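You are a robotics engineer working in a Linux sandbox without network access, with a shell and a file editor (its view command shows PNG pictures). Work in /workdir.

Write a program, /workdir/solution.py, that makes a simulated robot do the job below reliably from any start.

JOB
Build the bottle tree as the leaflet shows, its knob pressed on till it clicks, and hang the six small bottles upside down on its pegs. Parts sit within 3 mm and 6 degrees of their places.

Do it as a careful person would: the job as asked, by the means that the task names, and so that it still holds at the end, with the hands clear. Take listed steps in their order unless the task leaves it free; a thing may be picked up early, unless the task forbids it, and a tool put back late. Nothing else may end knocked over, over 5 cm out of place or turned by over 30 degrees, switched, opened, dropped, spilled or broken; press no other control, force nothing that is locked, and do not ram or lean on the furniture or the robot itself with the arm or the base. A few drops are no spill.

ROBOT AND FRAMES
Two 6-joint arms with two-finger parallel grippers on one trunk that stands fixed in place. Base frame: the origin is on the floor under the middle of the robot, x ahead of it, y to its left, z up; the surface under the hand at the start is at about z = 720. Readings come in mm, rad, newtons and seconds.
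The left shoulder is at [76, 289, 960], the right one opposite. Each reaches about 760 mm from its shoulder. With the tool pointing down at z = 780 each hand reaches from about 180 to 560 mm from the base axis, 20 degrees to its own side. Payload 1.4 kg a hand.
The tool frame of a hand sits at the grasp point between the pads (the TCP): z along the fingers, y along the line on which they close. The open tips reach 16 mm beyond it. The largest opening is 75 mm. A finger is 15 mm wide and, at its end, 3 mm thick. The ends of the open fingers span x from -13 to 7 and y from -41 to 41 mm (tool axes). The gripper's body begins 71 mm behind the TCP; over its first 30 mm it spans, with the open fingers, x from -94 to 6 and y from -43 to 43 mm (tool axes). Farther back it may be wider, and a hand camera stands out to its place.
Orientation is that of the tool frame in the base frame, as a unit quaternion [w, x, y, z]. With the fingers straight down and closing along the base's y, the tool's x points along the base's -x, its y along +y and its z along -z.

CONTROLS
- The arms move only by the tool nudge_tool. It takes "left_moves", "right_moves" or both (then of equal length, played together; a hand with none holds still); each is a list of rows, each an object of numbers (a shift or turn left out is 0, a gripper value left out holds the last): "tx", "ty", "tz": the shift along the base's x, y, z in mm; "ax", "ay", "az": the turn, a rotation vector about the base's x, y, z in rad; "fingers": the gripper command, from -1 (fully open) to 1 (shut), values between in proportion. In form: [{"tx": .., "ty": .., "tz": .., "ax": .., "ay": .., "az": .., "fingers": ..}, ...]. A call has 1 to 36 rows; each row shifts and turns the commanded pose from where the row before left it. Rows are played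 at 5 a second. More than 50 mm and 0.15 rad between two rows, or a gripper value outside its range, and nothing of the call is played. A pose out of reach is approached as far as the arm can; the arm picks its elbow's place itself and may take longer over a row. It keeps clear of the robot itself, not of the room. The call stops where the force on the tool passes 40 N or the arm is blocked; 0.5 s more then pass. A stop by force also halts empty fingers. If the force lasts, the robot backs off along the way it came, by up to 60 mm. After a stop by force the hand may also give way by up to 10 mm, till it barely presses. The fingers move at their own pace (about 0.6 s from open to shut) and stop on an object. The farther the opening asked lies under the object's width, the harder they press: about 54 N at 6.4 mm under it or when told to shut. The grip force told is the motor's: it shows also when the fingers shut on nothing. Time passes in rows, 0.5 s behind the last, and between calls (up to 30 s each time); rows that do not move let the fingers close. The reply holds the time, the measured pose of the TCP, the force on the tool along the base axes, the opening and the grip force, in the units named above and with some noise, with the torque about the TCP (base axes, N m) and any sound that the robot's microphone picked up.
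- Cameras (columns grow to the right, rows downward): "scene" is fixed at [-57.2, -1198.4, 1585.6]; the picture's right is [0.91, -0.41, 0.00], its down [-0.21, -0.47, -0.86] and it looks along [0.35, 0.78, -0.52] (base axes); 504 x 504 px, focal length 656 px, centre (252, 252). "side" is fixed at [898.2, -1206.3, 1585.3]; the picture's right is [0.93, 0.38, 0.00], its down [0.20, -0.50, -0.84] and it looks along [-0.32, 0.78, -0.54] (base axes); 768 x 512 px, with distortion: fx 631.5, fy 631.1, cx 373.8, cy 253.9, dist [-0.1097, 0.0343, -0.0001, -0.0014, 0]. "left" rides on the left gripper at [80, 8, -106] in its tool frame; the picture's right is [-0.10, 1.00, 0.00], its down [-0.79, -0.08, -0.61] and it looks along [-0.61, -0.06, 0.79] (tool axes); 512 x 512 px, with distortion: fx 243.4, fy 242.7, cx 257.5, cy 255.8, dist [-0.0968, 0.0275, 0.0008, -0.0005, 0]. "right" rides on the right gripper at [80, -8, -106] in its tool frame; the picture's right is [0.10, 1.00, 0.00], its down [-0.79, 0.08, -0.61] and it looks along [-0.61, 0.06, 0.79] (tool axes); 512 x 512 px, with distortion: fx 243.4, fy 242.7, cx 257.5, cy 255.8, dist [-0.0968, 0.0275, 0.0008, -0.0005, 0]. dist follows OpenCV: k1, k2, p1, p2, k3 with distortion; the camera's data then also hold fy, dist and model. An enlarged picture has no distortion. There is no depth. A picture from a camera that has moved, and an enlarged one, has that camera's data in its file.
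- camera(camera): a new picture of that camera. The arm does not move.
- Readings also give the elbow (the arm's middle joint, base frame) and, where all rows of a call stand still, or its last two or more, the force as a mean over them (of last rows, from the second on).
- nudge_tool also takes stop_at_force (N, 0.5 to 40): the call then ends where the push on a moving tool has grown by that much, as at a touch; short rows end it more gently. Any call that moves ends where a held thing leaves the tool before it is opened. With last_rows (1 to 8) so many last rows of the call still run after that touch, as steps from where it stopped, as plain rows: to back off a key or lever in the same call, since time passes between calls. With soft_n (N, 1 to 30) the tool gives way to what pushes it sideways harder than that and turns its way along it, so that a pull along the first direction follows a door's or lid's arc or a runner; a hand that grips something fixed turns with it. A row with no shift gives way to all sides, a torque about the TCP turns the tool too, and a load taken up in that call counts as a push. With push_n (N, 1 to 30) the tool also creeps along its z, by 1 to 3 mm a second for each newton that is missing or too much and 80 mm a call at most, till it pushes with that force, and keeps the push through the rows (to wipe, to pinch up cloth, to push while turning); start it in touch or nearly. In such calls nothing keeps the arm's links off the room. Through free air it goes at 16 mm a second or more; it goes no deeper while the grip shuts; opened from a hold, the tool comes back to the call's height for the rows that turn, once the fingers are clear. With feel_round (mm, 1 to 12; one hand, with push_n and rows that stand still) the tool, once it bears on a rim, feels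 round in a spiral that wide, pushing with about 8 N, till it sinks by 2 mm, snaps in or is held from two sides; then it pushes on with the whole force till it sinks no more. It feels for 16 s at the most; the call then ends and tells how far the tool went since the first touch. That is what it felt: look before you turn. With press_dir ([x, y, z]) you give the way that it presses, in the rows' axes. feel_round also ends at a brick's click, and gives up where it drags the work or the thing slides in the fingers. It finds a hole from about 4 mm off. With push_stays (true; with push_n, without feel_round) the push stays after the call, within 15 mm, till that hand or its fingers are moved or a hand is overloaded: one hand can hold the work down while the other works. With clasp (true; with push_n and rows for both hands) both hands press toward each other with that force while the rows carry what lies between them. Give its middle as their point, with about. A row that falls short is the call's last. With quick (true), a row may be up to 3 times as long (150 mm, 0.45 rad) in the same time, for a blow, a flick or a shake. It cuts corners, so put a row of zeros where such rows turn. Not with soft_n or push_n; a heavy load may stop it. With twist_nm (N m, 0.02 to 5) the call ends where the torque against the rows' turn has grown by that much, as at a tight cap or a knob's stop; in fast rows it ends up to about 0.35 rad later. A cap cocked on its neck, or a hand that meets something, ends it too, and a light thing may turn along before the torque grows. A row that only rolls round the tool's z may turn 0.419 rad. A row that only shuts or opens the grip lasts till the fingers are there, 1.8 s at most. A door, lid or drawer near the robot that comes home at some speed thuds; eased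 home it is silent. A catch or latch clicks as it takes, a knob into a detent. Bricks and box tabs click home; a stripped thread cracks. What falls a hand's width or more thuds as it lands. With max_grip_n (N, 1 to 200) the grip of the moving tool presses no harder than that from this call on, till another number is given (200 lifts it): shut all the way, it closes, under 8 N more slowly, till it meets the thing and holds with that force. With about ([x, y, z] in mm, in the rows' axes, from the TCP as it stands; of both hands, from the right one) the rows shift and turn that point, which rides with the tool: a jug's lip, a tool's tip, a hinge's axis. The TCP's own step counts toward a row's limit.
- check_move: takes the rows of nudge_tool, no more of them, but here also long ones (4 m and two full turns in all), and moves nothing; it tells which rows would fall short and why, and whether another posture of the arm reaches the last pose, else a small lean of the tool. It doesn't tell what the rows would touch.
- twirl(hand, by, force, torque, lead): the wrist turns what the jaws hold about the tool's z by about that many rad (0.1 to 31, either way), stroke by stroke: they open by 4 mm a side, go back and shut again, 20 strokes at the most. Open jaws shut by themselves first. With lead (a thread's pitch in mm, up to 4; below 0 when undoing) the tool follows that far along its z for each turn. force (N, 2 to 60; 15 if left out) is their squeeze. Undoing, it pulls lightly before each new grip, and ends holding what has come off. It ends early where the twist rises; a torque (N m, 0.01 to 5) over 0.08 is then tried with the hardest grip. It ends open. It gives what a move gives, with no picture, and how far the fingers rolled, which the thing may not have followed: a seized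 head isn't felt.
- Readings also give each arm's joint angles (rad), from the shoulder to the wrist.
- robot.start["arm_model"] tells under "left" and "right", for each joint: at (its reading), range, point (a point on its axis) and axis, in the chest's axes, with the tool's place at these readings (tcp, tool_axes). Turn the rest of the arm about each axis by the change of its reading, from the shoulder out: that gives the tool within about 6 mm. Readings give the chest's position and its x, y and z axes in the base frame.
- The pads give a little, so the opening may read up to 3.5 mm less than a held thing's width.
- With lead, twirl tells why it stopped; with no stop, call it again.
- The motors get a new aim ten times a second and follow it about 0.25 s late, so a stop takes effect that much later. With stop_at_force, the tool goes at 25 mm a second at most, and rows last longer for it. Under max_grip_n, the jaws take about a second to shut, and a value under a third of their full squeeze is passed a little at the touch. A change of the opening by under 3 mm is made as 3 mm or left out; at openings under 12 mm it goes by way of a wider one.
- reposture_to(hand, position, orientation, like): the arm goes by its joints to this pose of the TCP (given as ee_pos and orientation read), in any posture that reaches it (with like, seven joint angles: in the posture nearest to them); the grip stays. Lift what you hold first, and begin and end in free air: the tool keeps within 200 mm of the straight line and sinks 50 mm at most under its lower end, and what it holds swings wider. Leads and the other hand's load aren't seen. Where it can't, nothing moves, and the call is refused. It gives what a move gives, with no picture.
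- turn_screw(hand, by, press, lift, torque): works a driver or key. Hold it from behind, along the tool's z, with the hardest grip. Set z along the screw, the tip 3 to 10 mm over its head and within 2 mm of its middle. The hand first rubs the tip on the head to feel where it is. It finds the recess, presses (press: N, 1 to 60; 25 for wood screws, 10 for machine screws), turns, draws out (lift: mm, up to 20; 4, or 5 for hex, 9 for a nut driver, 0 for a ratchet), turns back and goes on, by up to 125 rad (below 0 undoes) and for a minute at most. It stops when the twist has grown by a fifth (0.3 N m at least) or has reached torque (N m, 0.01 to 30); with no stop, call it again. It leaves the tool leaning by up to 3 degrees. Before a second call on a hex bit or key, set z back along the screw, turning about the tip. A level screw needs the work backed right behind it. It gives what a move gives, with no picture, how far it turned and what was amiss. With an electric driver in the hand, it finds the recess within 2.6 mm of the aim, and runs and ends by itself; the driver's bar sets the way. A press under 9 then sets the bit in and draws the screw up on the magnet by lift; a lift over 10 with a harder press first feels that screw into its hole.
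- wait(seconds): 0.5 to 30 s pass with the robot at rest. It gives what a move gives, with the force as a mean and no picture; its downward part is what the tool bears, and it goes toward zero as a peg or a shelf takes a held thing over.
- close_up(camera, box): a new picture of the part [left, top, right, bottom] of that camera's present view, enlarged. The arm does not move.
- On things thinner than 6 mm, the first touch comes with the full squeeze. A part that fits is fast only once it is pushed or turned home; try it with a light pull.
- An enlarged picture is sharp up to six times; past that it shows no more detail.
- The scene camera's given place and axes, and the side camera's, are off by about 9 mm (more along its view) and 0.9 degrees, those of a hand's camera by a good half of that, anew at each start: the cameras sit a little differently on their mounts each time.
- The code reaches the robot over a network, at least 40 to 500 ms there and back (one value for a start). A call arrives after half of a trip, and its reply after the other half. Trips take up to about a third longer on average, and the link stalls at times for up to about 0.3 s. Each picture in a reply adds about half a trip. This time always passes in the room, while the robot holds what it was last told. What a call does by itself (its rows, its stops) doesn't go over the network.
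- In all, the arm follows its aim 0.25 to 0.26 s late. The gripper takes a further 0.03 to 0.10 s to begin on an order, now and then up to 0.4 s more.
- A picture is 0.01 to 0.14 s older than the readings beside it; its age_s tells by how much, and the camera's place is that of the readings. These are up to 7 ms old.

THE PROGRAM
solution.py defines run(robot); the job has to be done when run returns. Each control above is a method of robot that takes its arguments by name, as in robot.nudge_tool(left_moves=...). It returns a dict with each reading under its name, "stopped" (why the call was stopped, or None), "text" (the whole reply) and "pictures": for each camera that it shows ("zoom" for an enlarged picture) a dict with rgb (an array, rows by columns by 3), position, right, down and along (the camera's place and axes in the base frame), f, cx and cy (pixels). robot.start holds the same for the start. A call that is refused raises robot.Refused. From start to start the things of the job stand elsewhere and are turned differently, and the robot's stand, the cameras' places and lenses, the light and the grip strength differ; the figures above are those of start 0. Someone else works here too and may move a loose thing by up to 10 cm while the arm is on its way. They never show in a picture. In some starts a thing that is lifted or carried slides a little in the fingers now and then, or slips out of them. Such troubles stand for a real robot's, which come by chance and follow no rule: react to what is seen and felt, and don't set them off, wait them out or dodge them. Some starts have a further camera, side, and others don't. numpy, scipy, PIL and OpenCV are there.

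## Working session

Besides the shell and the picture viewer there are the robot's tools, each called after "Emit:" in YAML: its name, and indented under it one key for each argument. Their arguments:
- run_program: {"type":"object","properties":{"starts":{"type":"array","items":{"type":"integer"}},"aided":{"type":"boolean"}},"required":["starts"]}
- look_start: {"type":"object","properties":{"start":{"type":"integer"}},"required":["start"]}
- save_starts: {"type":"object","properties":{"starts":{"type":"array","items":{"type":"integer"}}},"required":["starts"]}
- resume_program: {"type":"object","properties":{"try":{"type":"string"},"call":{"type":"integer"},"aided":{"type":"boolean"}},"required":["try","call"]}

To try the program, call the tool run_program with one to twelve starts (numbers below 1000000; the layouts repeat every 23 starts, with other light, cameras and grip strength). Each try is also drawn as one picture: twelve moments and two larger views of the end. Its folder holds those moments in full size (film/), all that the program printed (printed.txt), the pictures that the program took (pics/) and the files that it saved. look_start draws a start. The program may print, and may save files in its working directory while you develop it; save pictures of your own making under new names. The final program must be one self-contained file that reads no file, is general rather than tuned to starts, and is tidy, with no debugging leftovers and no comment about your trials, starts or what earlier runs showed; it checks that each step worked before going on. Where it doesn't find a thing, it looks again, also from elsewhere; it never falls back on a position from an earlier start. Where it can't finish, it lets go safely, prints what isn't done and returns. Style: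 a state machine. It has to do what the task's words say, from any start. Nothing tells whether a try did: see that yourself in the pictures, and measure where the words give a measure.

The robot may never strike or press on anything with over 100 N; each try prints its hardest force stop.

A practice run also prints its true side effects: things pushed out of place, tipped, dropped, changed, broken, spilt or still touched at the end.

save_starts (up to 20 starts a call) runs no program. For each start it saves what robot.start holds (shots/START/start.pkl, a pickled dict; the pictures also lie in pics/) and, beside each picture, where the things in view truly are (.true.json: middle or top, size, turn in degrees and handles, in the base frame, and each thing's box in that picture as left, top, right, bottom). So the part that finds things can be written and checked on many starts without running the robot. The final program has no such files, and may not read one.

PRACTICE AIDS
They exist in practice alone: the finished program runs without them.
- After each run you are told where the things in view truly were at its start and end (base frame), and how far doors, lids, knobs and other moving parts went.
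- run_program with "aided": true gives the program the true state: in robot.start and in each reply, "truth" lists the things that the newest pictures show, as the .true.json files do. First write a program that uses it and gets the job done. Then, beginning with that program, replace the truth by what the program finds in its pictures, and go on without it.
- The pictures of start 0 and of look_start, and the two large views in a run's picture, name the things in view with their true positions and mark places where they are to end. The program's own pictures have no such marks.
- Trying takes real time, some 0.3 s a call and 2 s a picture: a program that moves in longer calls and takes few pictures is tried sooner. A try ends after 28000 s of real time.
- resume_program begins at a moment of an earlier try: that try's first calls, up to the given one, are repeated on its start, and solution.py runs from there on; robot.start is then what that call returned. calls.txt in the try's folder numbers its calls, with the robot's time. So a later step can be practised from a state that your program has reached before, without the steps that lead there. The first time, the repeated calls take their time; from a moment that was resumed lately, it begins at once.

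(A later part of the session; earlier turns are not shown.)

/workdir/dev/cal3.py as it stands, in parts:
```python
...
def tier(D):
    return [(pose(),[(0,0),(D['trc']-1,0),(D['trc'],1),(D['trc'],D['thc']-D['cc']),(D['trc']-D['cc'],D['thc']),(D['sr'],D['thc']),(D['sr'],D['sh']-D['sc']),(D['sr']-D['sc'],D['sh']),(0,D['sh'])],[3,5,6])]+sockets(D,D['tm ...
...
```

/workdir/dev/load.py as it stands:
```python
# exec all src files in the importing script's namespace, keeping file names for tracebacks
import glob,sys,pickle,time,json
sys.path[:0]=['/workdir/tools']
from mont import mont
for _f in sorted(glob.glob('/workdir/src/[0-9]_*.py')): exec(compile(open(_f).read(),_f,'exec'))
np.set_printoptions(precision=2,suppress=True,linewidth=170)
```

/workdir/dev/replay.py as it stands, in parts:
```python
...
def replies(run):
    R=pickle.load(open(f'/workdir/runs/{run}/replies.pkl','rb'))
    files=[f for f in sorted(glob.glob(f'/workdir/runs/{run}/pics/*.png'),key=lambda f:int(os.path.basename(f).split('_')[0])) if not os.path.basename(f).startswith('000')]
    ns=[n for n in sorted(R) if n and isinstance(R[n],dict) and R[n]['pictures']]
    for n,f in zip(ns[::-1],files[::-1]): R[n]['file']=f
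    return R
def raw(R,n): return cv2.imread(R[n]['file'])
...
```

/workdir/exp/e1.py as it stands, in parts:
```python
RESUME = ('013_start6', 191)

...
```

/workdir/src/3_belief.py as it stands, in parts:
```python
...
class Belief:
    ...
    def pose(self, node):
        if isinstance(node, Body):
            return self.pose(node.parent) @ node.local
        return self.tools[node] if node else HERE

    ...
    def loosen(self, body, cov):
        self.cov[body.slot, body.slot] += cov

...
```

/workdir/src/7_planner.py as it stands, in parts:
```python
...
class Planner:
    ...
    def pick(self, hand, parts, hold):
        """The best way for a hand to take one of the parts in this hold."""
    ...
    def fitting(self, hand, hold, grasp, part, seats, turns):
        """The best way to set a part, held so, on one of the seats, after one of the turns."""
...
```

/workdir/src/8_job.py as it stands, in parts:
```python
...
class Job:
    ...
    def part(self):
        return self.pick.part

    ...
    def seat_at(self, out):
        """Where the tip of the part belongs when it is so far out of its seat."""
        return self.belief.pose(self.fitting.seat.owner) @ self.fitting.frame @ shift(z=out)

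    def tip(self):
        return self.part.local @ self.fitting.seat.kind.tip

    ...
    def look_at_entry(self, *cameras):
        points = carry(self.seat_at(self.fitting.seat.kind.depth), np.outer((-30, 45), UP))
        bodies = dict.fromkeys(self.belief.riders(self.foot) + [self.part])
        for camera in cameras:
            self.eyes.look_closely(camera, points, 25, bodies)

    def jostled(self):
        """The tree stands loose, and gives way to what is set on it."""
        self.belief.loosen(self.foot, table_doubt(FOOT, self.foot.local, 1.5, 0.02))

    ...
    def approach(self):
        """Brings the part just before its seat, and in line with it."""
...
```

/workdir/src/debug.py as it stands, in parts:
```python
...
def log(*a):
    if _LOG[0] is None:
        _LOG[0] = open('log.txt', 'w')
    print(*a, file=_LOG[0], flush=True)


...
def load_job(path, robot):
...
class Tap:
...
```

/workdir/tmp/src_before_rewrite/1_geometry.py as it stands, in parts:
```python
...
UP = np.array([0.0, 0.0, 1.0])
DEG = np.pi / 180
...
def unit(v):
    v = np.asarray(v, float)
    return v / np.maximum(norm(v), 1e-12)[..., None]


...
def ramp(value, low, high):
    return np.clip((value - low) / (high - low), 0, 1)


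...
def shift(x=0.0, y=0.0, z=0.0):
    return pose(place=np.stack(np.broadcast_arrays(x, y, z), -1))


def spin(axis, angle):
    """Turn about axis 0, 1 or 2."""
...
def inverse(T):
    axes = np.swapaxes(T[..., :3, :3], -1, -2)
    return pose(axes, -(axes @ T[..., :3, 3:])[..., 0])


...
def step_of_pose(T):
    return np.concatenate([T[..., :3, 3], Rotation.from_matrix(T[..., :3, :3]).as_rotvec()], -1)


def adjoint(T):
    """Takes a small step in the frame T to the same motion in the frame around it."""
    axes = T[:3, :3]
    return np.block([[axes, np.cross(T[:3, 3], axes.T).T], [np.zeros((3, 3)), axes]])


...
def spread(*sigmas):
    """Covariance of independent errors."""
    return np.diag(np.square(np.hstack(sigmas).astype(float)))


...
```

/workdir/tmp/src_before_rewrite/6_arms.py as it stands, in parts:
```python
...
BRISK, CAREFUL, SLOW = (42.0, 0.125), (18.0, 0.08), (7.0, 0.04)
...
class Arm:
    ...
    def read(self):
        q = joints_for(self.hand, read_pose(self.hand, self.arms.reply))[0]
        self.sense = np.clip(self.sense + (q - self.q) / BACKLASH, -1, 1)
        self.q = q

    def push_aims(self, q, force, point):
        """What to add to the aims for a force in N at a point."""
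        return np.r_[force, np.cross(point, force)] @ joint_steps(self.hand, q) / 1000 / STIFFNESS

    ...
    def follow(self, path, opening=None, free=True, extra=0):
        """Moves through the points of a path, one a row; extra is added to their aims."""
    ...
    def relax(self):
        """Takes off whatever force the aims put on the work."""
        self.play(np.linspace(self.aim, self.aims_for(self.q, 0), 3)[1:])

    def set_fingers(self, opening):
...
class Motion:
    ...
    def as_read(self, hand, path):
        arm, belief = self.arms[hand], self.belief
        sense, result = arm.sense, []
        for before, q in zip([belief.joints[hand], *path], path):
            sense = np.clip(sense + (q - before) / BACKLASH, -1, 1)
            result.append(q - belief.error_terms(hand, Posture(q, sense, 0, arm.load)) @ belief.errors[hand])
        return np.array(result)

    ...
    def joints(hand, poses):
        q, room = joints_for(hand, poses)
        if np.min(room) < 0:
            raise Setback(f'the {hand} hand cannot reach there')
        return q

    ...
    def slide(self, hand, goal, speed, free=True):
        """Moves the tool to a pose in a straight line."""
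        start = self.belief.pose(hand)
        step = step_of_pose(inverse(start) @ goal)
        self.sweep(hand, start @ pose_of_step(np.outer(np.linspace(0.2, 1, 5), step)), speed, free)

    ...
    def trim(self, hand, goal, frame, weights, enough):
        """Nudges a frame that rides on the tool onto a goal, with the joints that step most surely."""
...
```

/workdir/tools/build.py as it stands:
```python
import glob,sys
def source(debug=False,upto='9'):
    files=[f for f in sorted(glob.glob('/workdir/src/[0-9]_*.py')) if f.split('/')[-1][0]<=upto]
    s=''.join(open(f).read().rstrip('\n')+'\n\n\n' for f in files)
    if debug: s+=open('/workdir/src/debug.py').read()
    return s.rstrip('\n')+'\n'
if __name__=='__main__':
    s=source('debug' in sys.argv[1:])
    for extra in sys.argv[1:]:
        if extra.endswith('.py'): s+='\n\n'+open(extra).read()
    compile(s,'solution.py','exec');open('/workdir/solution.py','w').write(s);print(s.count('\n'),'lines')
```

View /workdir/tmp/m.png

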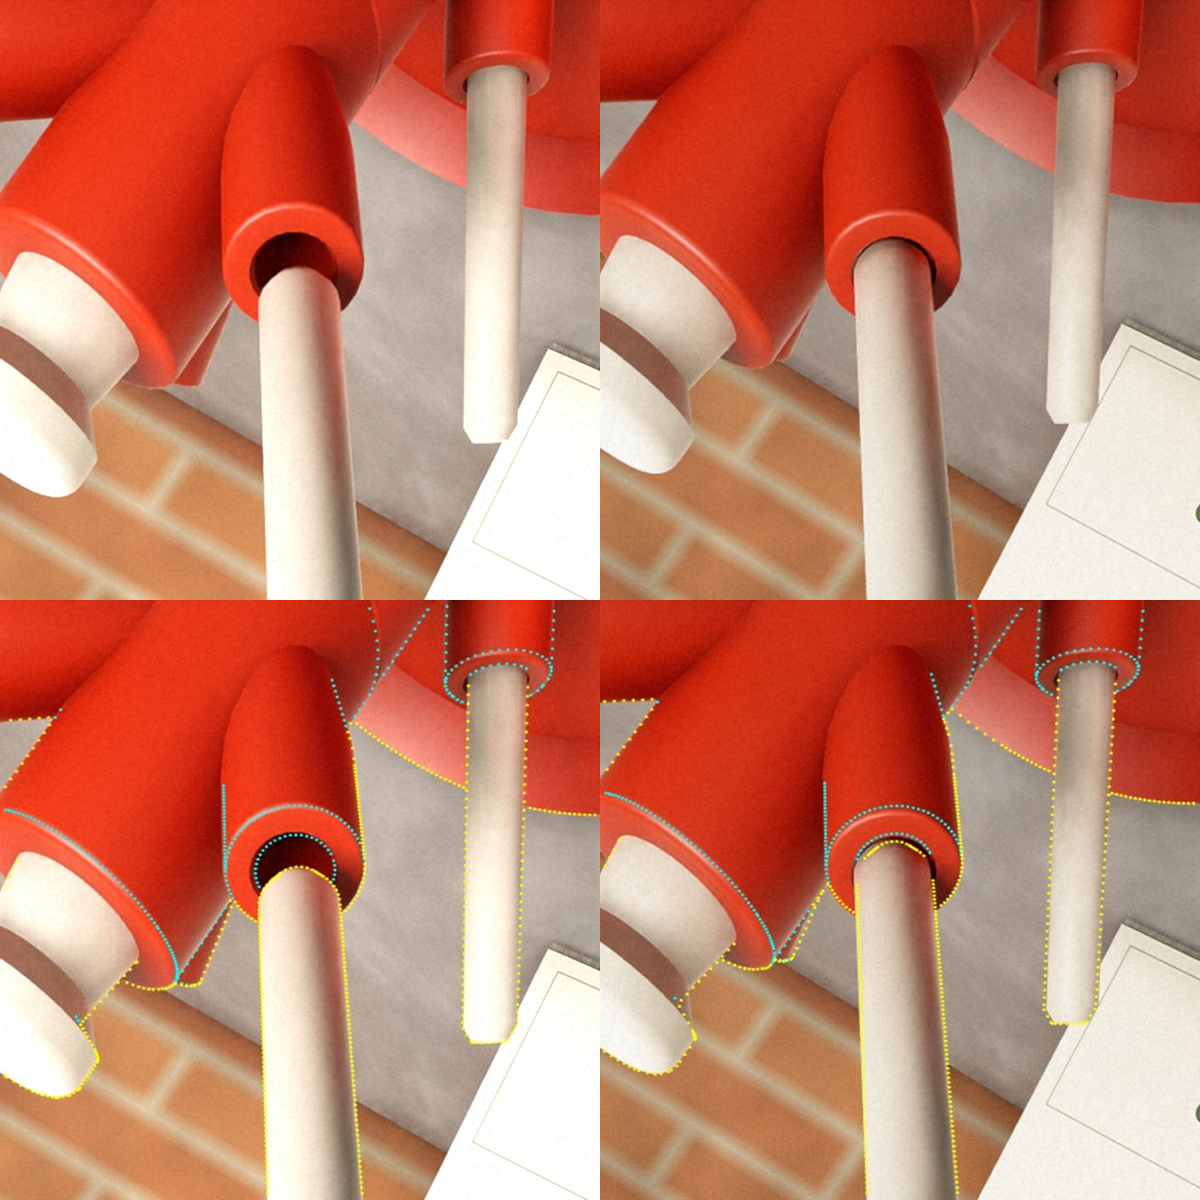

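```bash
cd /workdir/dev; export OMP_NUM_THREADS=1 OPENBLAS_NUM_THREADS=1; cat > t_up.py <<'E'
from replay import *
R=replies('014_start6')
ims=[]
for n in (202,225,259,294,328):
    im=raw(R,n);print(n,im.shape,R[n]['file'])
    ims.append(cv2.resize(im[150:310,170:330],None,fx=3,fy=3,interpolation=cv2.INTER_CUBIC))
R0=replies('013_start6')
import re
ls=open('/workdir/runs/013_start6/log.txt').read().split('\n')
i=[k for k,l in enumerate(ls) if l.startswith('== insert')]
for k in i[2:6]:
    print('\n'.join(x[:150] for x in ls[k-5:k+7]));print()
cv2.imwrite('/workdir/tmp/m.png',np.vstack([np.hstack(ims[:3]),np.hstack(ims[3:]+[0*ims[0]])]))
E
python t_up.py
```

```text
202 (512, 512, 3) /workdir/runs/014_start6/pics/234_zoom.png
225 (512, 512, 3) /workdir/runs/014_start6/pics/259_zoom.png
259 (512, 512, 3) /workdir/runs/014_start6/pics/295_zoom.png
294 (512, 512, 3) /workdir/runs/014_start6/pics/332_zoom.png
328 (512, 512, 3) /workdir/runs/014_start6/pics/367_zoom.png
  miss [ 0.6  0.7 33.8  0.2  0.   0.4] sd [0.2 0.3 0.2]
== enter @95 t134 cpu27 
  #96 t136 nudge l5 p[460.7 147.4 859.1] F[-4.1  2.4  2. ] w13.8 g56.6
  #97 look left f710 foot0:q0.94e(4,0,-0) tier0:q0.67s13 peg1:q0.85e(4,1,1)
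  miss [ 0.1 -0.7 23.2  0.1  0.1  0.5] sd [0.2 0.5 0.4]
== insert @97 t136 cpu27 
  #98 t138 nudge l7 p[467.2 134.  840.9] F[-6.2  5.2  4.3] w13.8 g57.3
  miss [-0.5 -1.  -0.1  0.   0.2  0.6] sd [0.8 0.8 0.5]
  rub c[0 0] r0.0 F4.2
  #99 t142 nudge l13 p[467.7 132.6 840.6] F[-7.2  4.6  6.5] w13.8 g56.3
  #100 t143 nudge l2 p[468.4 133.7 840.9] F[-1.3  0.5 -0.9] w13.8 g56.1
  miss [-1.8 -1.9 -0.9 -0.3  0.5  0.5] sd [1.4 1.8 1.1]

  miss [ 1.1  0.4 34.3 -0.1  1.6  3.6] sd [0.2 0.4 0.3]
== enter @126 t175 cpu31 
  #127 t177 nudge l5 p[449.4 -27.8 867. ] F[ 4.7 -9.   1.1] w14.0 g56.8
  #128 look left f727 foot0:q0.90e(4,1,0) tier0:q0.75 peg0:q1.00e(4,1,1)
  miss [-0.1 -0.  23.1 -0.5 -0.2 -0.6] sd [0.3 0.5 0.4]
== insert @128 t177 cpu31 
  #129 t180 nudge l7 p[456.8 -15.9 847.1] F[-1.1 -1.6  4.4] w14.0 g57.0
  miss [-1.4 -0.7 -1.2 -0.6 -0.1 -0.7] sd [0.6 0.7 0.6]
  rub c[0 0] r0.0 F4.2
  #130 t183 nudge l13 p[456.7 -15.1 846.5] F[-1.7 -4.1  7.7] w14.0 g57.5
  #131 t184 nudge l2 p[456.7 -16.2 847.9] F[ 1.  -1.1  0.9] w14.0 g57.2
  miss [-0.6 -0.5 -1.1 -0.6 -0.3 -0.8] sd [1.5 1.7 1.1]

  miss [-0.2 -0.5 25.4 -0.7  0.1  0.3] sd [0.3 0.5 0.4]
  rub c[0.2 0.5] r2 F4.5
  #174 t245 nudge l25 p[561.9 124.9 853.7] F[3.1 1.3 0. ] w14.0 g56.7
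  #175 look left f560 foot0:q0.96e(3,-0,-0) tier0:q0.92 peg3:q1.00e(4,0,1)
  miss [-0.4  1.5 15.   0.2 -0.4 -0. ] sd [0.2 0.5 0.3]
== insert @175 t245 cpu38 
  #176 t247 nudge l6 p[556.8 118.6 841.7] F[6.2 2.  4.7] w14.0 g57.3
  miss [ 0.2  0.2  0.4 -0.2 -0.4  0.1] sd [0.5 0.7 0.6]
  rub c[0 0] r0.0 F4.2
  #177 t250 nudge l13 p[557.4 117.9 840.2] F[4.4 4.1 5.4] w14.0 g56.8
  #178 t252 nudge l2 p[558.4 118.8 841. ] F[-1.   1.  -1.5] w14.0 g56.9
  miss [-0.6 -2.2 -0.1 -0.7 -0.   0.1] sd [1.4 1.7 1.1]

  miss [ 0.1  0.3 32.8  0.8 -0.2 -1.7] sd [0.2 0.3 0.3]
== enter @202 t278 cpu42 
  #203 t281 nudge l5 p[467.3 145.3 961.7] F[-0.7  0.6  3.4] w13.8 g57.1
  #204 look left f709 foot0:q0.93e(4,0,-0) tier0:q0.87 knob0:q0.91 peg3:q0.89 peg2:q0.83e(5,-1,-1)
  miss [-0.7 -0.9 22.3 -0.   0.3 -0.3] sd [0.2 0.4 0.3]
== insert @204 t281 cpu42 
  #205 t283 nudge l7 p[481.4 132.  958.6] F[-2.8  3.6  6.9] w13.8 g57.2
  miss [-13.3 -15.1   8.9  -2.4   2.   -1.5] sd [0.7 0.8 0.5]
  rub c[0 0] r1.2 F4.2
  #206 t287 nudge l13 p[481.9 131.  958.7] F[-2.8  4.3  7.7] w13.8 g56.9
  #207 t288 nudge l2 p[482.5 131.5 960. ] F[0.  1.8 1.7] w13.8 g57.2
  miss [-15.4 -16.    8.8  -2.5   2.3  -1.4] sd [1.4 1.7 1.1]
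```

View /workdir/tmp/m.png

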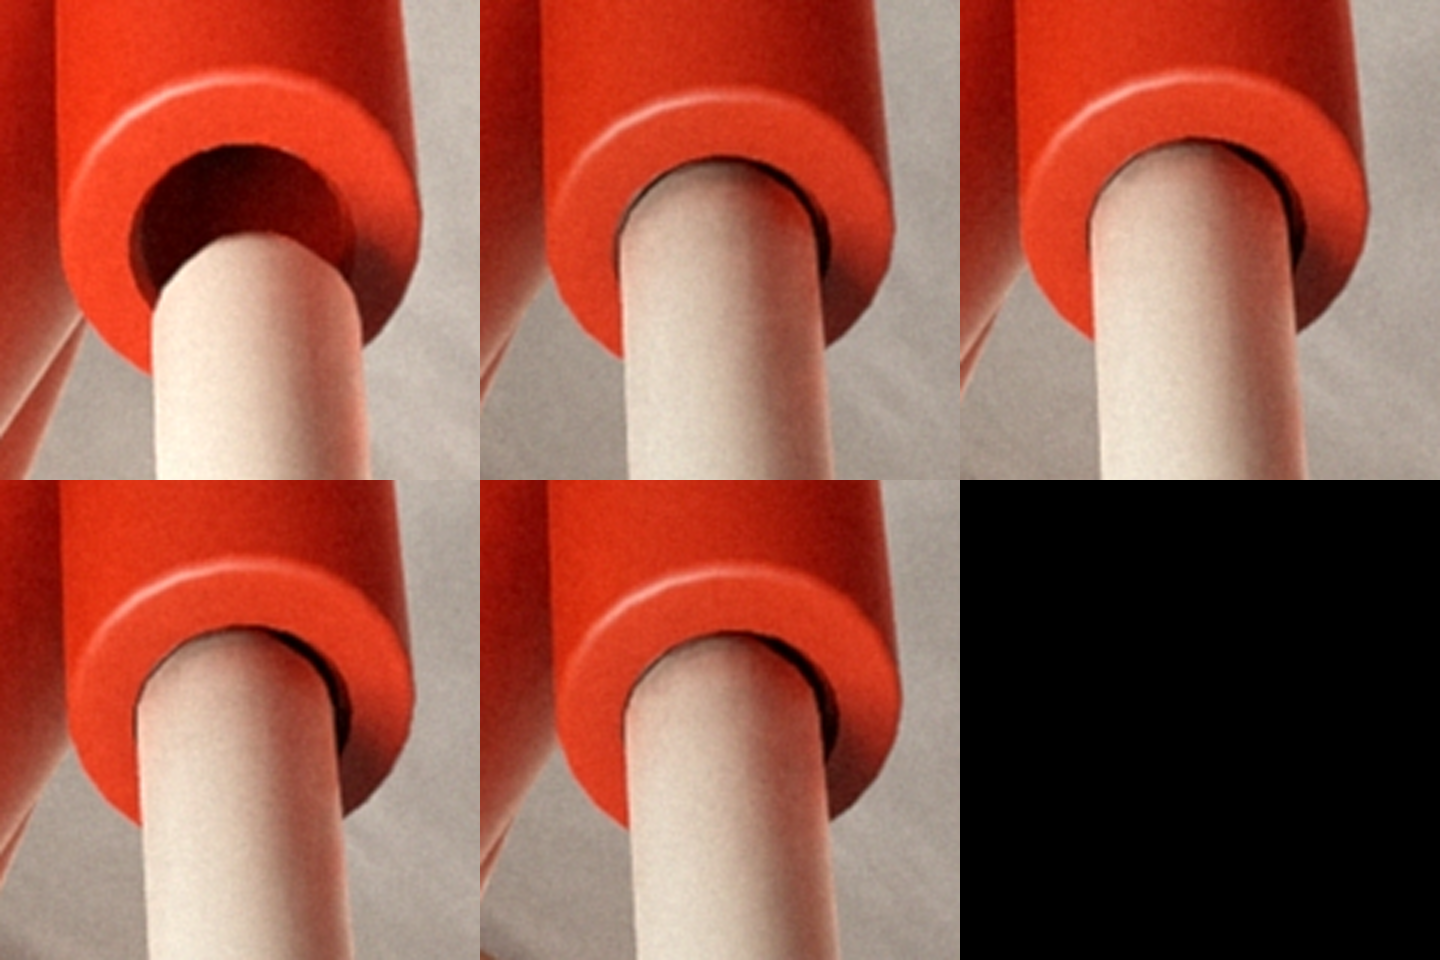

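```bash
cd /workdir; cat > exp/e2.py <<'E'
RESUME = ('013_start6', 191)


def run(robot):
    tap = Tap(robot, RESUME[1])
    job = load_job(f'/workdir/runs/{RESUME[0]}/snap/{RESUME[1]:03d}.pkl', tap)
    B = job.belief
    hand, kind, motion, seat = job.pick.hand, job.fitting.seat.kind, job.motion, job.fitting.seat
    arm = job.arms[hand]
    B.loosen(job.tier, spread(0.3, 0.3, 1.5, 0.008, 0.008, 0.03))
    S0 = lambda: B.pose(seat.owner) @ seat.frame

    def state(tag):
        T = inverse(S0()) @ B.pose(hand) @ job.tip()
        log('   ', tag, 'tip', T[:3, 3], 'lean', T[:2, 2] / DEG, 'F', S0()[:3, :3].T @ job.arms.reply[hand + '_wrist_force'],
            'tier', job.tier.local[:3, 3], step_of_pose(spin(2, -60 * DEG) @ job.tier.local)[3:] / DEG)
        return T[:3, 3]

    def goal(x, y, out):
        return shift(*S0()[:3, :3] @ (x, y, 0)) @ job.seat_at(out)

    def go(x, y, out, speed=SLOW):
        motion.slide(hand, goal(x, y, out) @ inverse(job.tip()), speed, free=False)

    def look():
        B.loosen(job.tier, spread(0.1, 0.1, 0.1, 0.003, 0.003, 0.015))
        job.jostled()
        job.look_at_entry(hand)
    try:
        job.approach()
        state('start')
        for trial, (x, y) in enumerate([(1.2, 0), (2.2, 0), (0, 0), (1.2, 1.2), (1.2, -1.2), (-1, 0)]):
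            log('== trial', x, y)
            motion.trim(hand, goal(x, y, 31), job.tip(), np.array([1, 1, 0.4, 35, 35, 5]), 0.7)
            look()
            state('pre')
            for out in (25, 19, 15):
                go(x, y, out)
                p = state('fed %d' % out)
                if p[2] > out + 2.5:
                    break
            look()
            state('seen')
            arm.relax()
            state('relaxed')
            go(0, 0, 35)
            look()
    except Exception:
        log(traceback.format_exc())
        print('ERROR', traceback.format_exc()[-400:])
    finally:
        pickle.dump(tap.replies, open('replies.pkl', 'wb'))
E
python tools/build.py debug exp/e2.py
```

```text
2437 lines
```

Emit:
resume_program:
  try: "013_start6"
  call: 191
  aided: true

```text
start 6: the program ran to its end; ended at 337 s after 63 calls; force stops 0; side effects: bt peg3 is still touched; picture: runs/015_start6/film.png
truly, at the start (base frame, mm): bottle tree foot middle [501.0, 58.0, 785.0], turned 87.0 degrees; upper tier middle [581.0, 341.0, 768.0], turned -8.0 degrees; draining peg middle [399.0, 347.0, 785.0], turned -71.0 degrees; small sauce bottle middle [497.0, -144.0, 800.0], turned -127.0 degrees; draining peg middle [447.0, 363.0, 785.0], turned -71.0 degrees; small sauce bottle middle [510.0, -298.0, 800.0], turned -24.0 degrees; draining peg middle [415.0, 300.0, 785.0], turned -71.0 degrees; small sauce bottle middle [691.0, -73.0, 800.0], turned 151.0 degrees; draining peg middle [463.0, 316.0, 785.0], turned -71.0 degrees; small sauce bottle middle [522.0, -405.0, 800.0], turned 79.0 degrees; draining peg middle [431.0, 252.0, 785.0], turned -71.0 degrees; small sauce bottle middle [420.0, -413.0, 800.0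], turned -111.0 degrees; draining peg middle [479.0, 268.0, 785.0], turned -71.0 degrees; small sauce bottle middle [684.0, -288.0, 800.0], turned 50.0 degrees; top knob middle [494.0, 512.0, 738.0], turned -105.0 degrees; peg holder middle [439.0, 308.0, 740.0], turned -71.0 degrees
truly, at the end (base frame, mm): bottle tree foot middle [501.0, 55.0, 785.0], turned 142.0 degrees; upper tier middle [497.0, 65.0, 878.0], turned 22.0 degrees; draining peg middle [400.0, 347.0, 785.0], turned -71.0 degrees; small sauce bottle middle [497.0, -144.0, 800.0], turned -127.0 degrees; draining peg middle [447.0, 363.0, 785.0], turned -71.0 degrees; small sauce bottle middle [510.0, -298.0, 800.0], turned -24.0 degrees; draining peg middle [541.0, 109.0, 817.0], turned -91.0 degrees; small sauce bottle middle [691.0, -73.0, 800.0], turned 151.0 degrees; draining peg middle [465.0, 133.0, 948.0], turned -86.0 degrees; small sauce bottle middle [522.0, -405.0, 800.0], turned 79.0 degrees; draining peg middle [434.0, 64.0, 817.0], turned -8.0 degrees; small sauce bottle middle [420.0, -413.0, 800.0], turned -111.0 degrees; draining peg middle [526.0, -7.0, 817.0], turned -104.0 degrees; small sauce bottle middle [684.0, -288.0, 800.0], turned 50.0 degrees; top knob middle [501.0, 54.0, 933.0], turned -112.0 degrees; peg holder middle [440.0, 308.0, 740.0], turned -71.0 degrees
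```

```bash
cd /workdir; grep -v -e nudge -e '  miss' runs/015_start6/log.txt | cut -c1-190
```

```text
  #193 look left f243 foot0:q0.95e(4,0,-0) tier0:q0.92 bott1:q0.98 knob0:q0.88 peg2:q0.96d2e(3,2,-2) peg3:q0.90
  #195 look right f1343 foot0:q0.99e(4,0,-0) tier0:q0.86 knob0:q0.24 peg1:q0.98s12 peg2:q0.89e(4,1,1)
  #196 look scene f2745 foot0:q0.88e(4,0,-0) tier0:q0.50 knob0:q0.79 peg3:q0.60
  #197 look side f3792 foot0:q0.94e(4,0,-0) tier0:q0.88 knob0:q0.87 peg0:q1.00s20 peg1:q1.00s15 peg3:q1.00 peg2:q0.93e(4,1,1)
  #198 look left f743 foot0:q0.93e(4,0,-0) tier0:q0.86 knob0:q0.89 peg3:q0.91s15 peg2:q0.86e(4,1,1)
  trim [-1.2 -1.7  6.2  0.  -0.1 -0.3] -> [ 0.2 -0.3  0.7  0.5  0.1  0.3]
  #201 look left f735 foot0:q0.92e(4,0,-0) tier0:q0.81 knob0:q0.89 peg3:q0.91 peg2:q0.87e(4,0,1)
    start tip [ 1.  -0.3 32.7] lean [-0.2 -0.4] F [-0.2  0.5  0.1] tier [ -0.2   0.1 109.3] [ 0.1 -0.1  1.4]
== trial 1.2 0
  trim [-0.1 -0.3  1.7  0.4 -0.1  0.1] -> [-0.1 -0.3  1.7  0.4 -0.1  0.1]
  #202 look left f734 foot0:q0.93e(4,0,0) tier0:q0.82 knob0:q0.89 peg3:q0.90s9 peg2:q0.82e(4,0,1)
    pre tip [ 1.3 -0.5 32.6] lean [-0.1 -0.3] F [-0.2  0.5  0.1] tier [ -0.2   0.1 109.3] [ 0.1 -0.2  1.5]
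    fed 25 tip [ 0.4 -0.9 24.8] lean [0.3 0.1] F [-0.7  0.6  3. ] tier [ -0.2   0.1 109.3] [ 0.1 -0.2  1.5]
    fed 19 tip [ 0.2 -2.4 22.9] lean [0.2 0.3] F [0.2 0.3 5.6] tier [ -0.2   0.1 109.3] [ 0.1 -0.2  1.5]
  #205 look left f690 foot0:q0.90e(4,0,-0) tier0:q0.84 knob0:q0.93 peg3:q0.93s10 peg2:q0.87e(4,1,0)
    seen tip [-0.2 -1.1 23.6] lean [0.5 1.3] F [0.2 0.3 5.6] tier [ -0.3   0.1 109.2] [ 0.2 -0.4  0.2]
    relaxed tip [-1.2 -1.9 23.7] lean [0.6 1.4] F [ 0.8 -0.3 -0.4] tier [ -0.3   0.1 109.2] [ 0.2 -0.4  0.2]
  #208 look left f743 foot0:q0.92e(5,1,-0) tier0:q0.83 knob0:q0.90 peg3:q0.89s10 peg2:q0.84s22e(5,2,0)
== trial 2.2 0
  trim [-4.4  2.2  3.6  0.4 -0.1 -0.8] -> [ 0.2 -0.3  0.4  0.1  0.   3.1]
  #211 look left f726 foot0:q0.93e(5,1,-0) tier0:q0.82 knob0:q0.88 peg3:q0.91 peg2:q0.80s22e(4,1,0)
    pre tip [ 3.2 -0.5 31. ] lean [-0.1 -0.1] F [0.7 1.4 0. ] tier [ -0.2   0.2 109.2] [ 0.2 -0.3  0.8]
    fed 25 tip [ 0.9 -0.5 25.6] lean [-0.   0.1] F [-1.8  0.1  2.2] tier [ -0.2   0.2 109.2] [ 0.2 -0.3  0.8]
    fed 19 tip [-0.6 -2.2 23. ] lean [0.5 0.4] F [-0.7  0.9  5.6] tier [ -0.2   0.2 109.2] [ 0.2 -0.3  0.8]
  #214 look left f694 foot0:q0.90e(5,1,-0) tier0:q0.83 knob0:q0.92 peg3:q0.89 peg2:q0.79s13e(4,1,0)
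    seen tip [-0.5 -1.5 23.6] lean [0.7 1. ] F [-0.7  0.9  5.6] tier [ -0.4   0.2 109.2] [ 0.3 -0.5 -0.1]
    relaxed tip [-1.3 -1.8 24.1] lean [0.9 1. ] F [ 0.6 -0.4  0.9] tier [ -0.4   0.2 109.2] [ 0.3 -0.5 -0.1]
  #217 look left f738 foot0:q0.91e(5,1,0) tier0:q0.83 knob0:q0.88 peg3:q0.90 peg2:q0.79s17e(5,2,1)
== trial 0 0
  trim [-1.6  1.7  3.3  0.4  0.1 -0.3] -> [-0.2  0.7  0.7 -0.4 -0.7  2.4]
  #220 look left f726 foot0:q0.93e(5,1,-0) tier0:q0.84 knob0:q0.91 peg3:q0.86 peg2:q0.77s16e(4,1,0)
    pre tip [-0.4  1.  32.1] lean [-0.5  0.6] F [ 0.2 -1.6 -0.2] tier [ -0.4   0.2 109. ] [ 0.3 -0.4  0.3]
    fed 25 tip [-1.2  0.3 24.6] lean [0.  0.1] F [-1.8  1.   3. ] tier [ -0.4   0.2 109. ] [ 0.3 -0.4  0.3]
    fed 19 tip [-1.6 -1.2 23.3] lean [0.2 0.4] F [-0.1 -0.3  7.2] tier [ -0.4   0.2 109. ] [ 0.3 -0.4  0.3]
  #223 look left f694 foot0:q0.90e(5,0,0) tier0:q0.81 knob0:q0.90 peg3:q0.89 peg2:q0.80s11e(4,1,-0)
    seen tip [-0.8 -1.3 23.6] lean [0.3 0.5] F [-0.1 -0.3  7.2] tier [ -0.5   0.2 109. ] [ 0.2 -0.5 -0. ]
    relaxed tip [-1.5 -1.9 24. ] lean [0.4 0.6] F [ 0.1 -1.9  1.1] tier [ -0.5   0.2 109. ] [ 0.2 -0.5 -0. ]
  #226 look left f734 foot0:q0.93e(4,1,0) tier0:q0.82 knob0:q0.90 peg3:q0.90 peg2:q0.67s16e(5,1,0)
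== trial 1.2 1.2
  trim [-2.8  0.4  2.4  0.3  0.  -0.5] -> [ 0.1 -0.2  2.6  0.2 -0.5 -0.1]
  #229 look left f734 foot0:q0.93e(4,1,0) tier0:q0.83 knob0:q0.89 peg3:q0.89 peg2:q0.67s19e(5,1,0)
    pre tip [ 0.9  1.1 33.9] lean [-0.5  0.1] F [ 0.2 -0.9  0.2] tier [ -0.5   0.2 108.9] [ 0.3 -0.4  0.5]
    fed 25 tip [ 0.1 -0.2 25.5] lean [-0.   0.2] F [-1.6 -1.8  3.2] tier [ -0.5   0.2 108.9] [ 0.3 -0.4  0.5]
    fed 19 tip [-1.7 -1.8 23. ] lean [0.5 0.8] F [-1.5  0.5  5.6] tier [ -0.5   0.2 108.9] [ 0.3 -0.4  0.5]
  #232 look left f686 foot0:q0.88e(4,-0,0) tier0:q0.83 knob0:q0.91 peg3:q0.86 peg2:q0.78s18e(4,1,0)
    seen tip [-0.7 -1.7 23.6] lean [0.6 1. ] F [-1.5  0.5  5.6] tier [ -0.6   0.2 109. ] [ 0.3 -0.5 -0. ]
    relaxed tip [-1.4 -2.2 23.8] lean [0.7 1.1] F [ 0.9 -1.4 -0.3] tier [ -0.6   0.2 109. ] [ 0.3 -0.5 -0. ]
  #235 look left f733 foot0:q0.90e(4,0,0) tier0:q0.82 knob0:q0.91 peg3:q0.90 peg2:q0.63s20e(6,1,1)
== trial 1.2 -1.2
  trim [-3.7  1.6  3.5  0.6 -0.1 -1.2] -> [ 0.6 -0.4 -0.1  0.4  0.1  2.5]
  #240 look left f715 foot0:q0.93e(4,0,0) tier0:q0.82 knob0:q0.91 peg3:q0.91 peg2:q0.32s11e(4,1,1)
    pre tip [ 2.5 -1.6 30.8] lean [-0.2 -0.3] F [-0.1 -0.3 -0.7] tier [ -0.5   0.2 109. ] [ 0.3 -0.4  1.3]
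    fed 25 tip [ 0.5 -1.9 26.2] lean [-0.   0.2] F [-1.4  0.2  2.6] tier [ -0.5   0.2 109. ] [ 0.3 -0.4  1.3]
    fed 19 tip [-0.3 -3.1 22.9] lean [0.3 0.4] F [-0.7 -0.6  5.4] tier [ -0.5   0.2 109. ] [ 0.3 -0.4  1.3]
  #243 look left f685 foot0:q0.92e(4,-0,0) tier0:q0.82 knob0:q0.91 peg3:q0.91 peg2:q0.34s10e(5,1,0)
    seen tip [-0.4 -2.9 23.4] lean [0.4 0.9] F [-0.7 -0.6  5.4] tier [ -0.5   0.1 108.9] [ 0.3 -0.5  0.7]
    relaxed tip [-1.2 -3.4 23.8] lean [0.6 0.9] F [-0.7 -2.  -1.2] tier [ -0.5   0.1 108.9] [ 0.3 -0.5  0.7]
  #246 look left f733 foot0:q0.92e(3,1,0) tier0:q0.82 knob0:q0.91 peg3:q0.88 peg2:q0.14e(5,1,-0)
== trial -1 0
  trim [-1.5  2.2  3.1  0.1  0.1 -0.2] -> [ 0.1  0.2  1.2 -1.1 -0.5  2.7]
  #249 look left f716 foot0:q0.95e(4,1,0) tier0:q0.82 knob0:q0.91 peg3:q0.86 peg2:q0.16e(4,1,-0)
    pre tip [-0.6  0.6 32.2] lean [-0.3  1.2] F [-0.1 -1.2 -0.9] tier [ -0.5   0.1 108.9] [ 0.3 -0.4  0.6]
    fed 25 tip [-4.8 -1.5 27.8] lean [0.3 0.6] F [3.2 5.6 2.7] tier [ -0.5   0.1 108.9] [ 0.3 -0.4  0.6]
  #251 look left f698 foot0:q0.89e(4,-0,0) tier0:q0.80 knob0:q0.87 peg3:q0.91 peg2:q0.20e(5,1,0)
    seen tip [-3.6 -1.  28.1] lean [0.4 0.9] F [3.2 5.7 2.6] tier [ -0.6   0.1 108.9] [ 0.2 -0.5 -0.1]
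    relaxed tip [-3.3 -1.6 28.4] lean [0.3 0.9] F [ 0.5 -0.5  0.1] tier [ -0.6   0.1 108.9] [ 0.2 -0.5 -0.1]
  #254 look left f738 foot0:q0.94e(3,0,0) tier0:q0.81 knob0:q0.93 peg3:q0.91 peg2:q0.14e(5,1,1)
```

```bash
cd /workdir; cat > exp/e3.py <<'E'
RESUME = ('013_start6', 191)


def run(robot):
    tap = Tap(robot, RESUME[1])
    job = load_job(f'/workdir/runs/{RESUME[0]}/snap/{RESUME[1]:03d}.pkl', tap)
    B = job.belief
    hand, kind, motion, seat = job.pick.hand, job.fitting.seat.kind, job.motion, job.fitting.seat
    arm = job.arms[hand]
    B.loosen(job.tier, spread(0.3, 0.3, 1.5, 0.008, 0.008, 0.03))
    S0 = lambda: B.pose(seat.owner) @ seat.frame

    def state(tag):
        T = inverse(S0()) @ B.pose(hand) @ job.tip()
        g = inverse(job.part.local)
        log('   ', tag, 'tip', T[:3, 3], 'lean', T[:2, 2] / DEG, 'F', S0()[:3, :3].T @ job.arms.reply[hand + '_wrist_force'],
            'tier', job.tier.local[:3, 3], step_of_pose(spin(2, -60 * DEG) @ job.tier.local)[3:] / DEG, 'grip %.1f %.1f' % (g[2, 3], np.arccos(g[2, 2]) / DEG))
        return T[:3, 3]

    def goal(x, y, out, turn=(0, 0, 0)):
        A = S0()[:3, :3]
        T = shift(*A @ (x, y, 0)) @ job.seat_at(out)
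        T[:3, :3] = Rotation.from_rotvec(A @ turn * DEG).as_matrix() @ T[:3, :3]
        return T

    def go(x, y, out, speed=SLOW):
        motion.slide(hand, goal(x, y, out) @ inverse(job.tip()), speed, free=False)

    def look(*more):
        B.loosen(job.tier, spread(0.1, 0.1, 0.1, 0.003, 0.003, 0.015))
        to_tool = adjoint(inverse(job.part.local))
        B.loosen(job.part, to_tool @ spread(0.5, 0.05, 0.5, 0.002, 0.015, 0.002) @ to_tool.T)
        job.jostled()
        job.look_at_entry(*more, hand)

    def path(turns, out, force):
        poses = np.array([goal(0, 0, out, np.array(t, float)) for t in turns]) @ inverse(job.tip())
        q = motion.as_read(hand, motion.joints(hand, poses))
        push = arm.push_aims(arm.q, np.array(force, float), (B.pose(hand) @ job.tip())[:3, 3])
        arm.follow(q, free=False, extra=np.outer(ramp(np.arange(1, len(q) + 1), 0, 3), push))
    try:
        job.approach()
        look('right', 'side')
        state('start')
        for name in ('twist', 'wobble', 'down', 'open'):
            log('== trial', name)
            motion.trim(hand, goal(0.8, 0.3, 31), job.tip(), np.array([1, 1, 0.4, 35, 35, 5]), 0.7)
            look()
            state('pre')
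            go(0.8, 0.3, 22)
            look()
            p = state('fed')
            axis = -S0()[:3, 2]
            for k in range(3):
                if p[2] < 18:
                    break
                a = np.arange(1, 17) * np.pi / 4
                if name == 'twist':
                    path(np.c_[0 * a, 0 * a, (6, 10, 14)[k] * np.sin(a)], p[2] - 1, (2.5, 4, 4)[k] * axis)
                elif name == 'wobble':
                    r = (2, 4, 6)[k] * np.minimum(ramp(a, 0, 2), ramp(a, a[-1], a[-1] - 2))
                    path(np.c_[r * np.cos(a), r * np.sin(a), 0 * a], p[2] - 1, 3.5 * axis)
                elif name == 'down':
                    path(np.zeros((8, 3)), p[2] - 1, (6, 11, 16)[k] * unit(axis - UP))
                else:
                    break
                state(name + str(k))
                look()
                p = state('seen')
            arm.relax()
            look('right', 'side')
            state('relaxed')
            if name == 'open':
                arm.set_fingers(19)
                job.look_at_entry('right', 'side', hand)
                arm.set_fingers(35)
                job.look_at_entry('right', 'side', hand)
                break
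            go(0, 0, 35)
            look('right', 'side')
    except Exception:
        log(traceback.format_exc())
        print('ERROR', traceback.format_exc()[-400:])
    finally:
        pickle.dump(tap.replies, open('replies.pkl', 'wb'))
E
python tools/build.py debug exp/e3.py
```

```text
2470 lines
```

Emit:
resume_program:
  try: "013_start6"
  call: 191
  aided: true

```text
start 6: the program ran to its end; ended at 377 s after 95 calls; force stops 0; side effects: none; picture: runs/016_start6/film.png
truly, at the start (base frame, mm): bottle tree foot middle [501.0, 58.0, 785.0], turned 87.0 degrees; upper tier middle [581.0, 341.0, 768.0], turned -8.0 degrees; draining peg middle [399.0, 347.0, 785.0], turned -71.0 degrees; small sauce bottle middle [497.0, -144.0, 800.0], turned -127.0 degrees; draining peg middle [447.0, 363.0, 785.0], turned -71.0 degrees; small sauce bottle middle [510.0, -298.0, 800.0], turned -24.0 degrees; draining peg middle [415.0, 300.0, 785.0], turned -71.0 degrees; small sauce bottle middle [691.0, -73.0, 800.0], turned 151.0 degrees; draining peg middle [463.0, 316.0, 785.0], turned -71.0 degrees; small sauce bottle middle [522.0, -405.0, 800.0], turned 79.0 degrees; draining peg middle [431.0, 252.0, 785.0], turned -71.0 degrees; small sauce bottle middle [420.0, -413.0, 800.0], turned -111.0 degrees; draining peg middle [479.0, 268.0, 785.0], turned -71.0 degrees; small sauce bottle middle [684.0, -288.0, 800.0], turned 50.0 degrees; top knob middle [494.0, 512.0, 738.0], turned -105.0 degrees; peg holder middle [439.0, 308.0, 740.0], turned -71.0 degrees
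truly, at the end (base frame, mm): bottle tree foot middle [475.0, 86.0, 785.0], turned 147.0 degrees; upper tier middle [470.0, 96.0, 878.0], turned 27.0 degrees; draining peg middle [400.0, 347.0, 785.0], turned -71.0 degrees; small sauce bottle middle [497.0, -144.0, 800.0], turned -127.0 degrees; draining peg middle [447.0, 363.0, 785.0], turned -71.0 degrees; small sauce bottle middle [510.0, -298.0, 800.0], turned -24.0 degrees; draining peg middle [512.0, 143.0, 817.0], turned -87.0 degrees; small sauce bottle middle [691.0, -73.0, 800.0], turned 151.0 degrees; draining peg middle [443.0, 150.0, 926.0], turned -78.0 degrees; small sauce bottle middle [522.0, -405.0, 800.0], turned 79.0 degrees; draining peg middle [408.0, 90.0, 817.0], turned -3.0 degrees; small sauce bottle middle [420.0, -413.0, 800.0], turned -111.0 degrees; draining peg middle [505.0, 26.0, 817.0], turned -99.0 degrees; small sauce bottle middle [684.0, -288.0, 800.0], turned 50.0 degrees; top knob middle [475.0, 86.0, 933.0], turned -108.0 degrees; peg holder middle [440.0, 308.0, 740.0], turned -71.0 degrees
```

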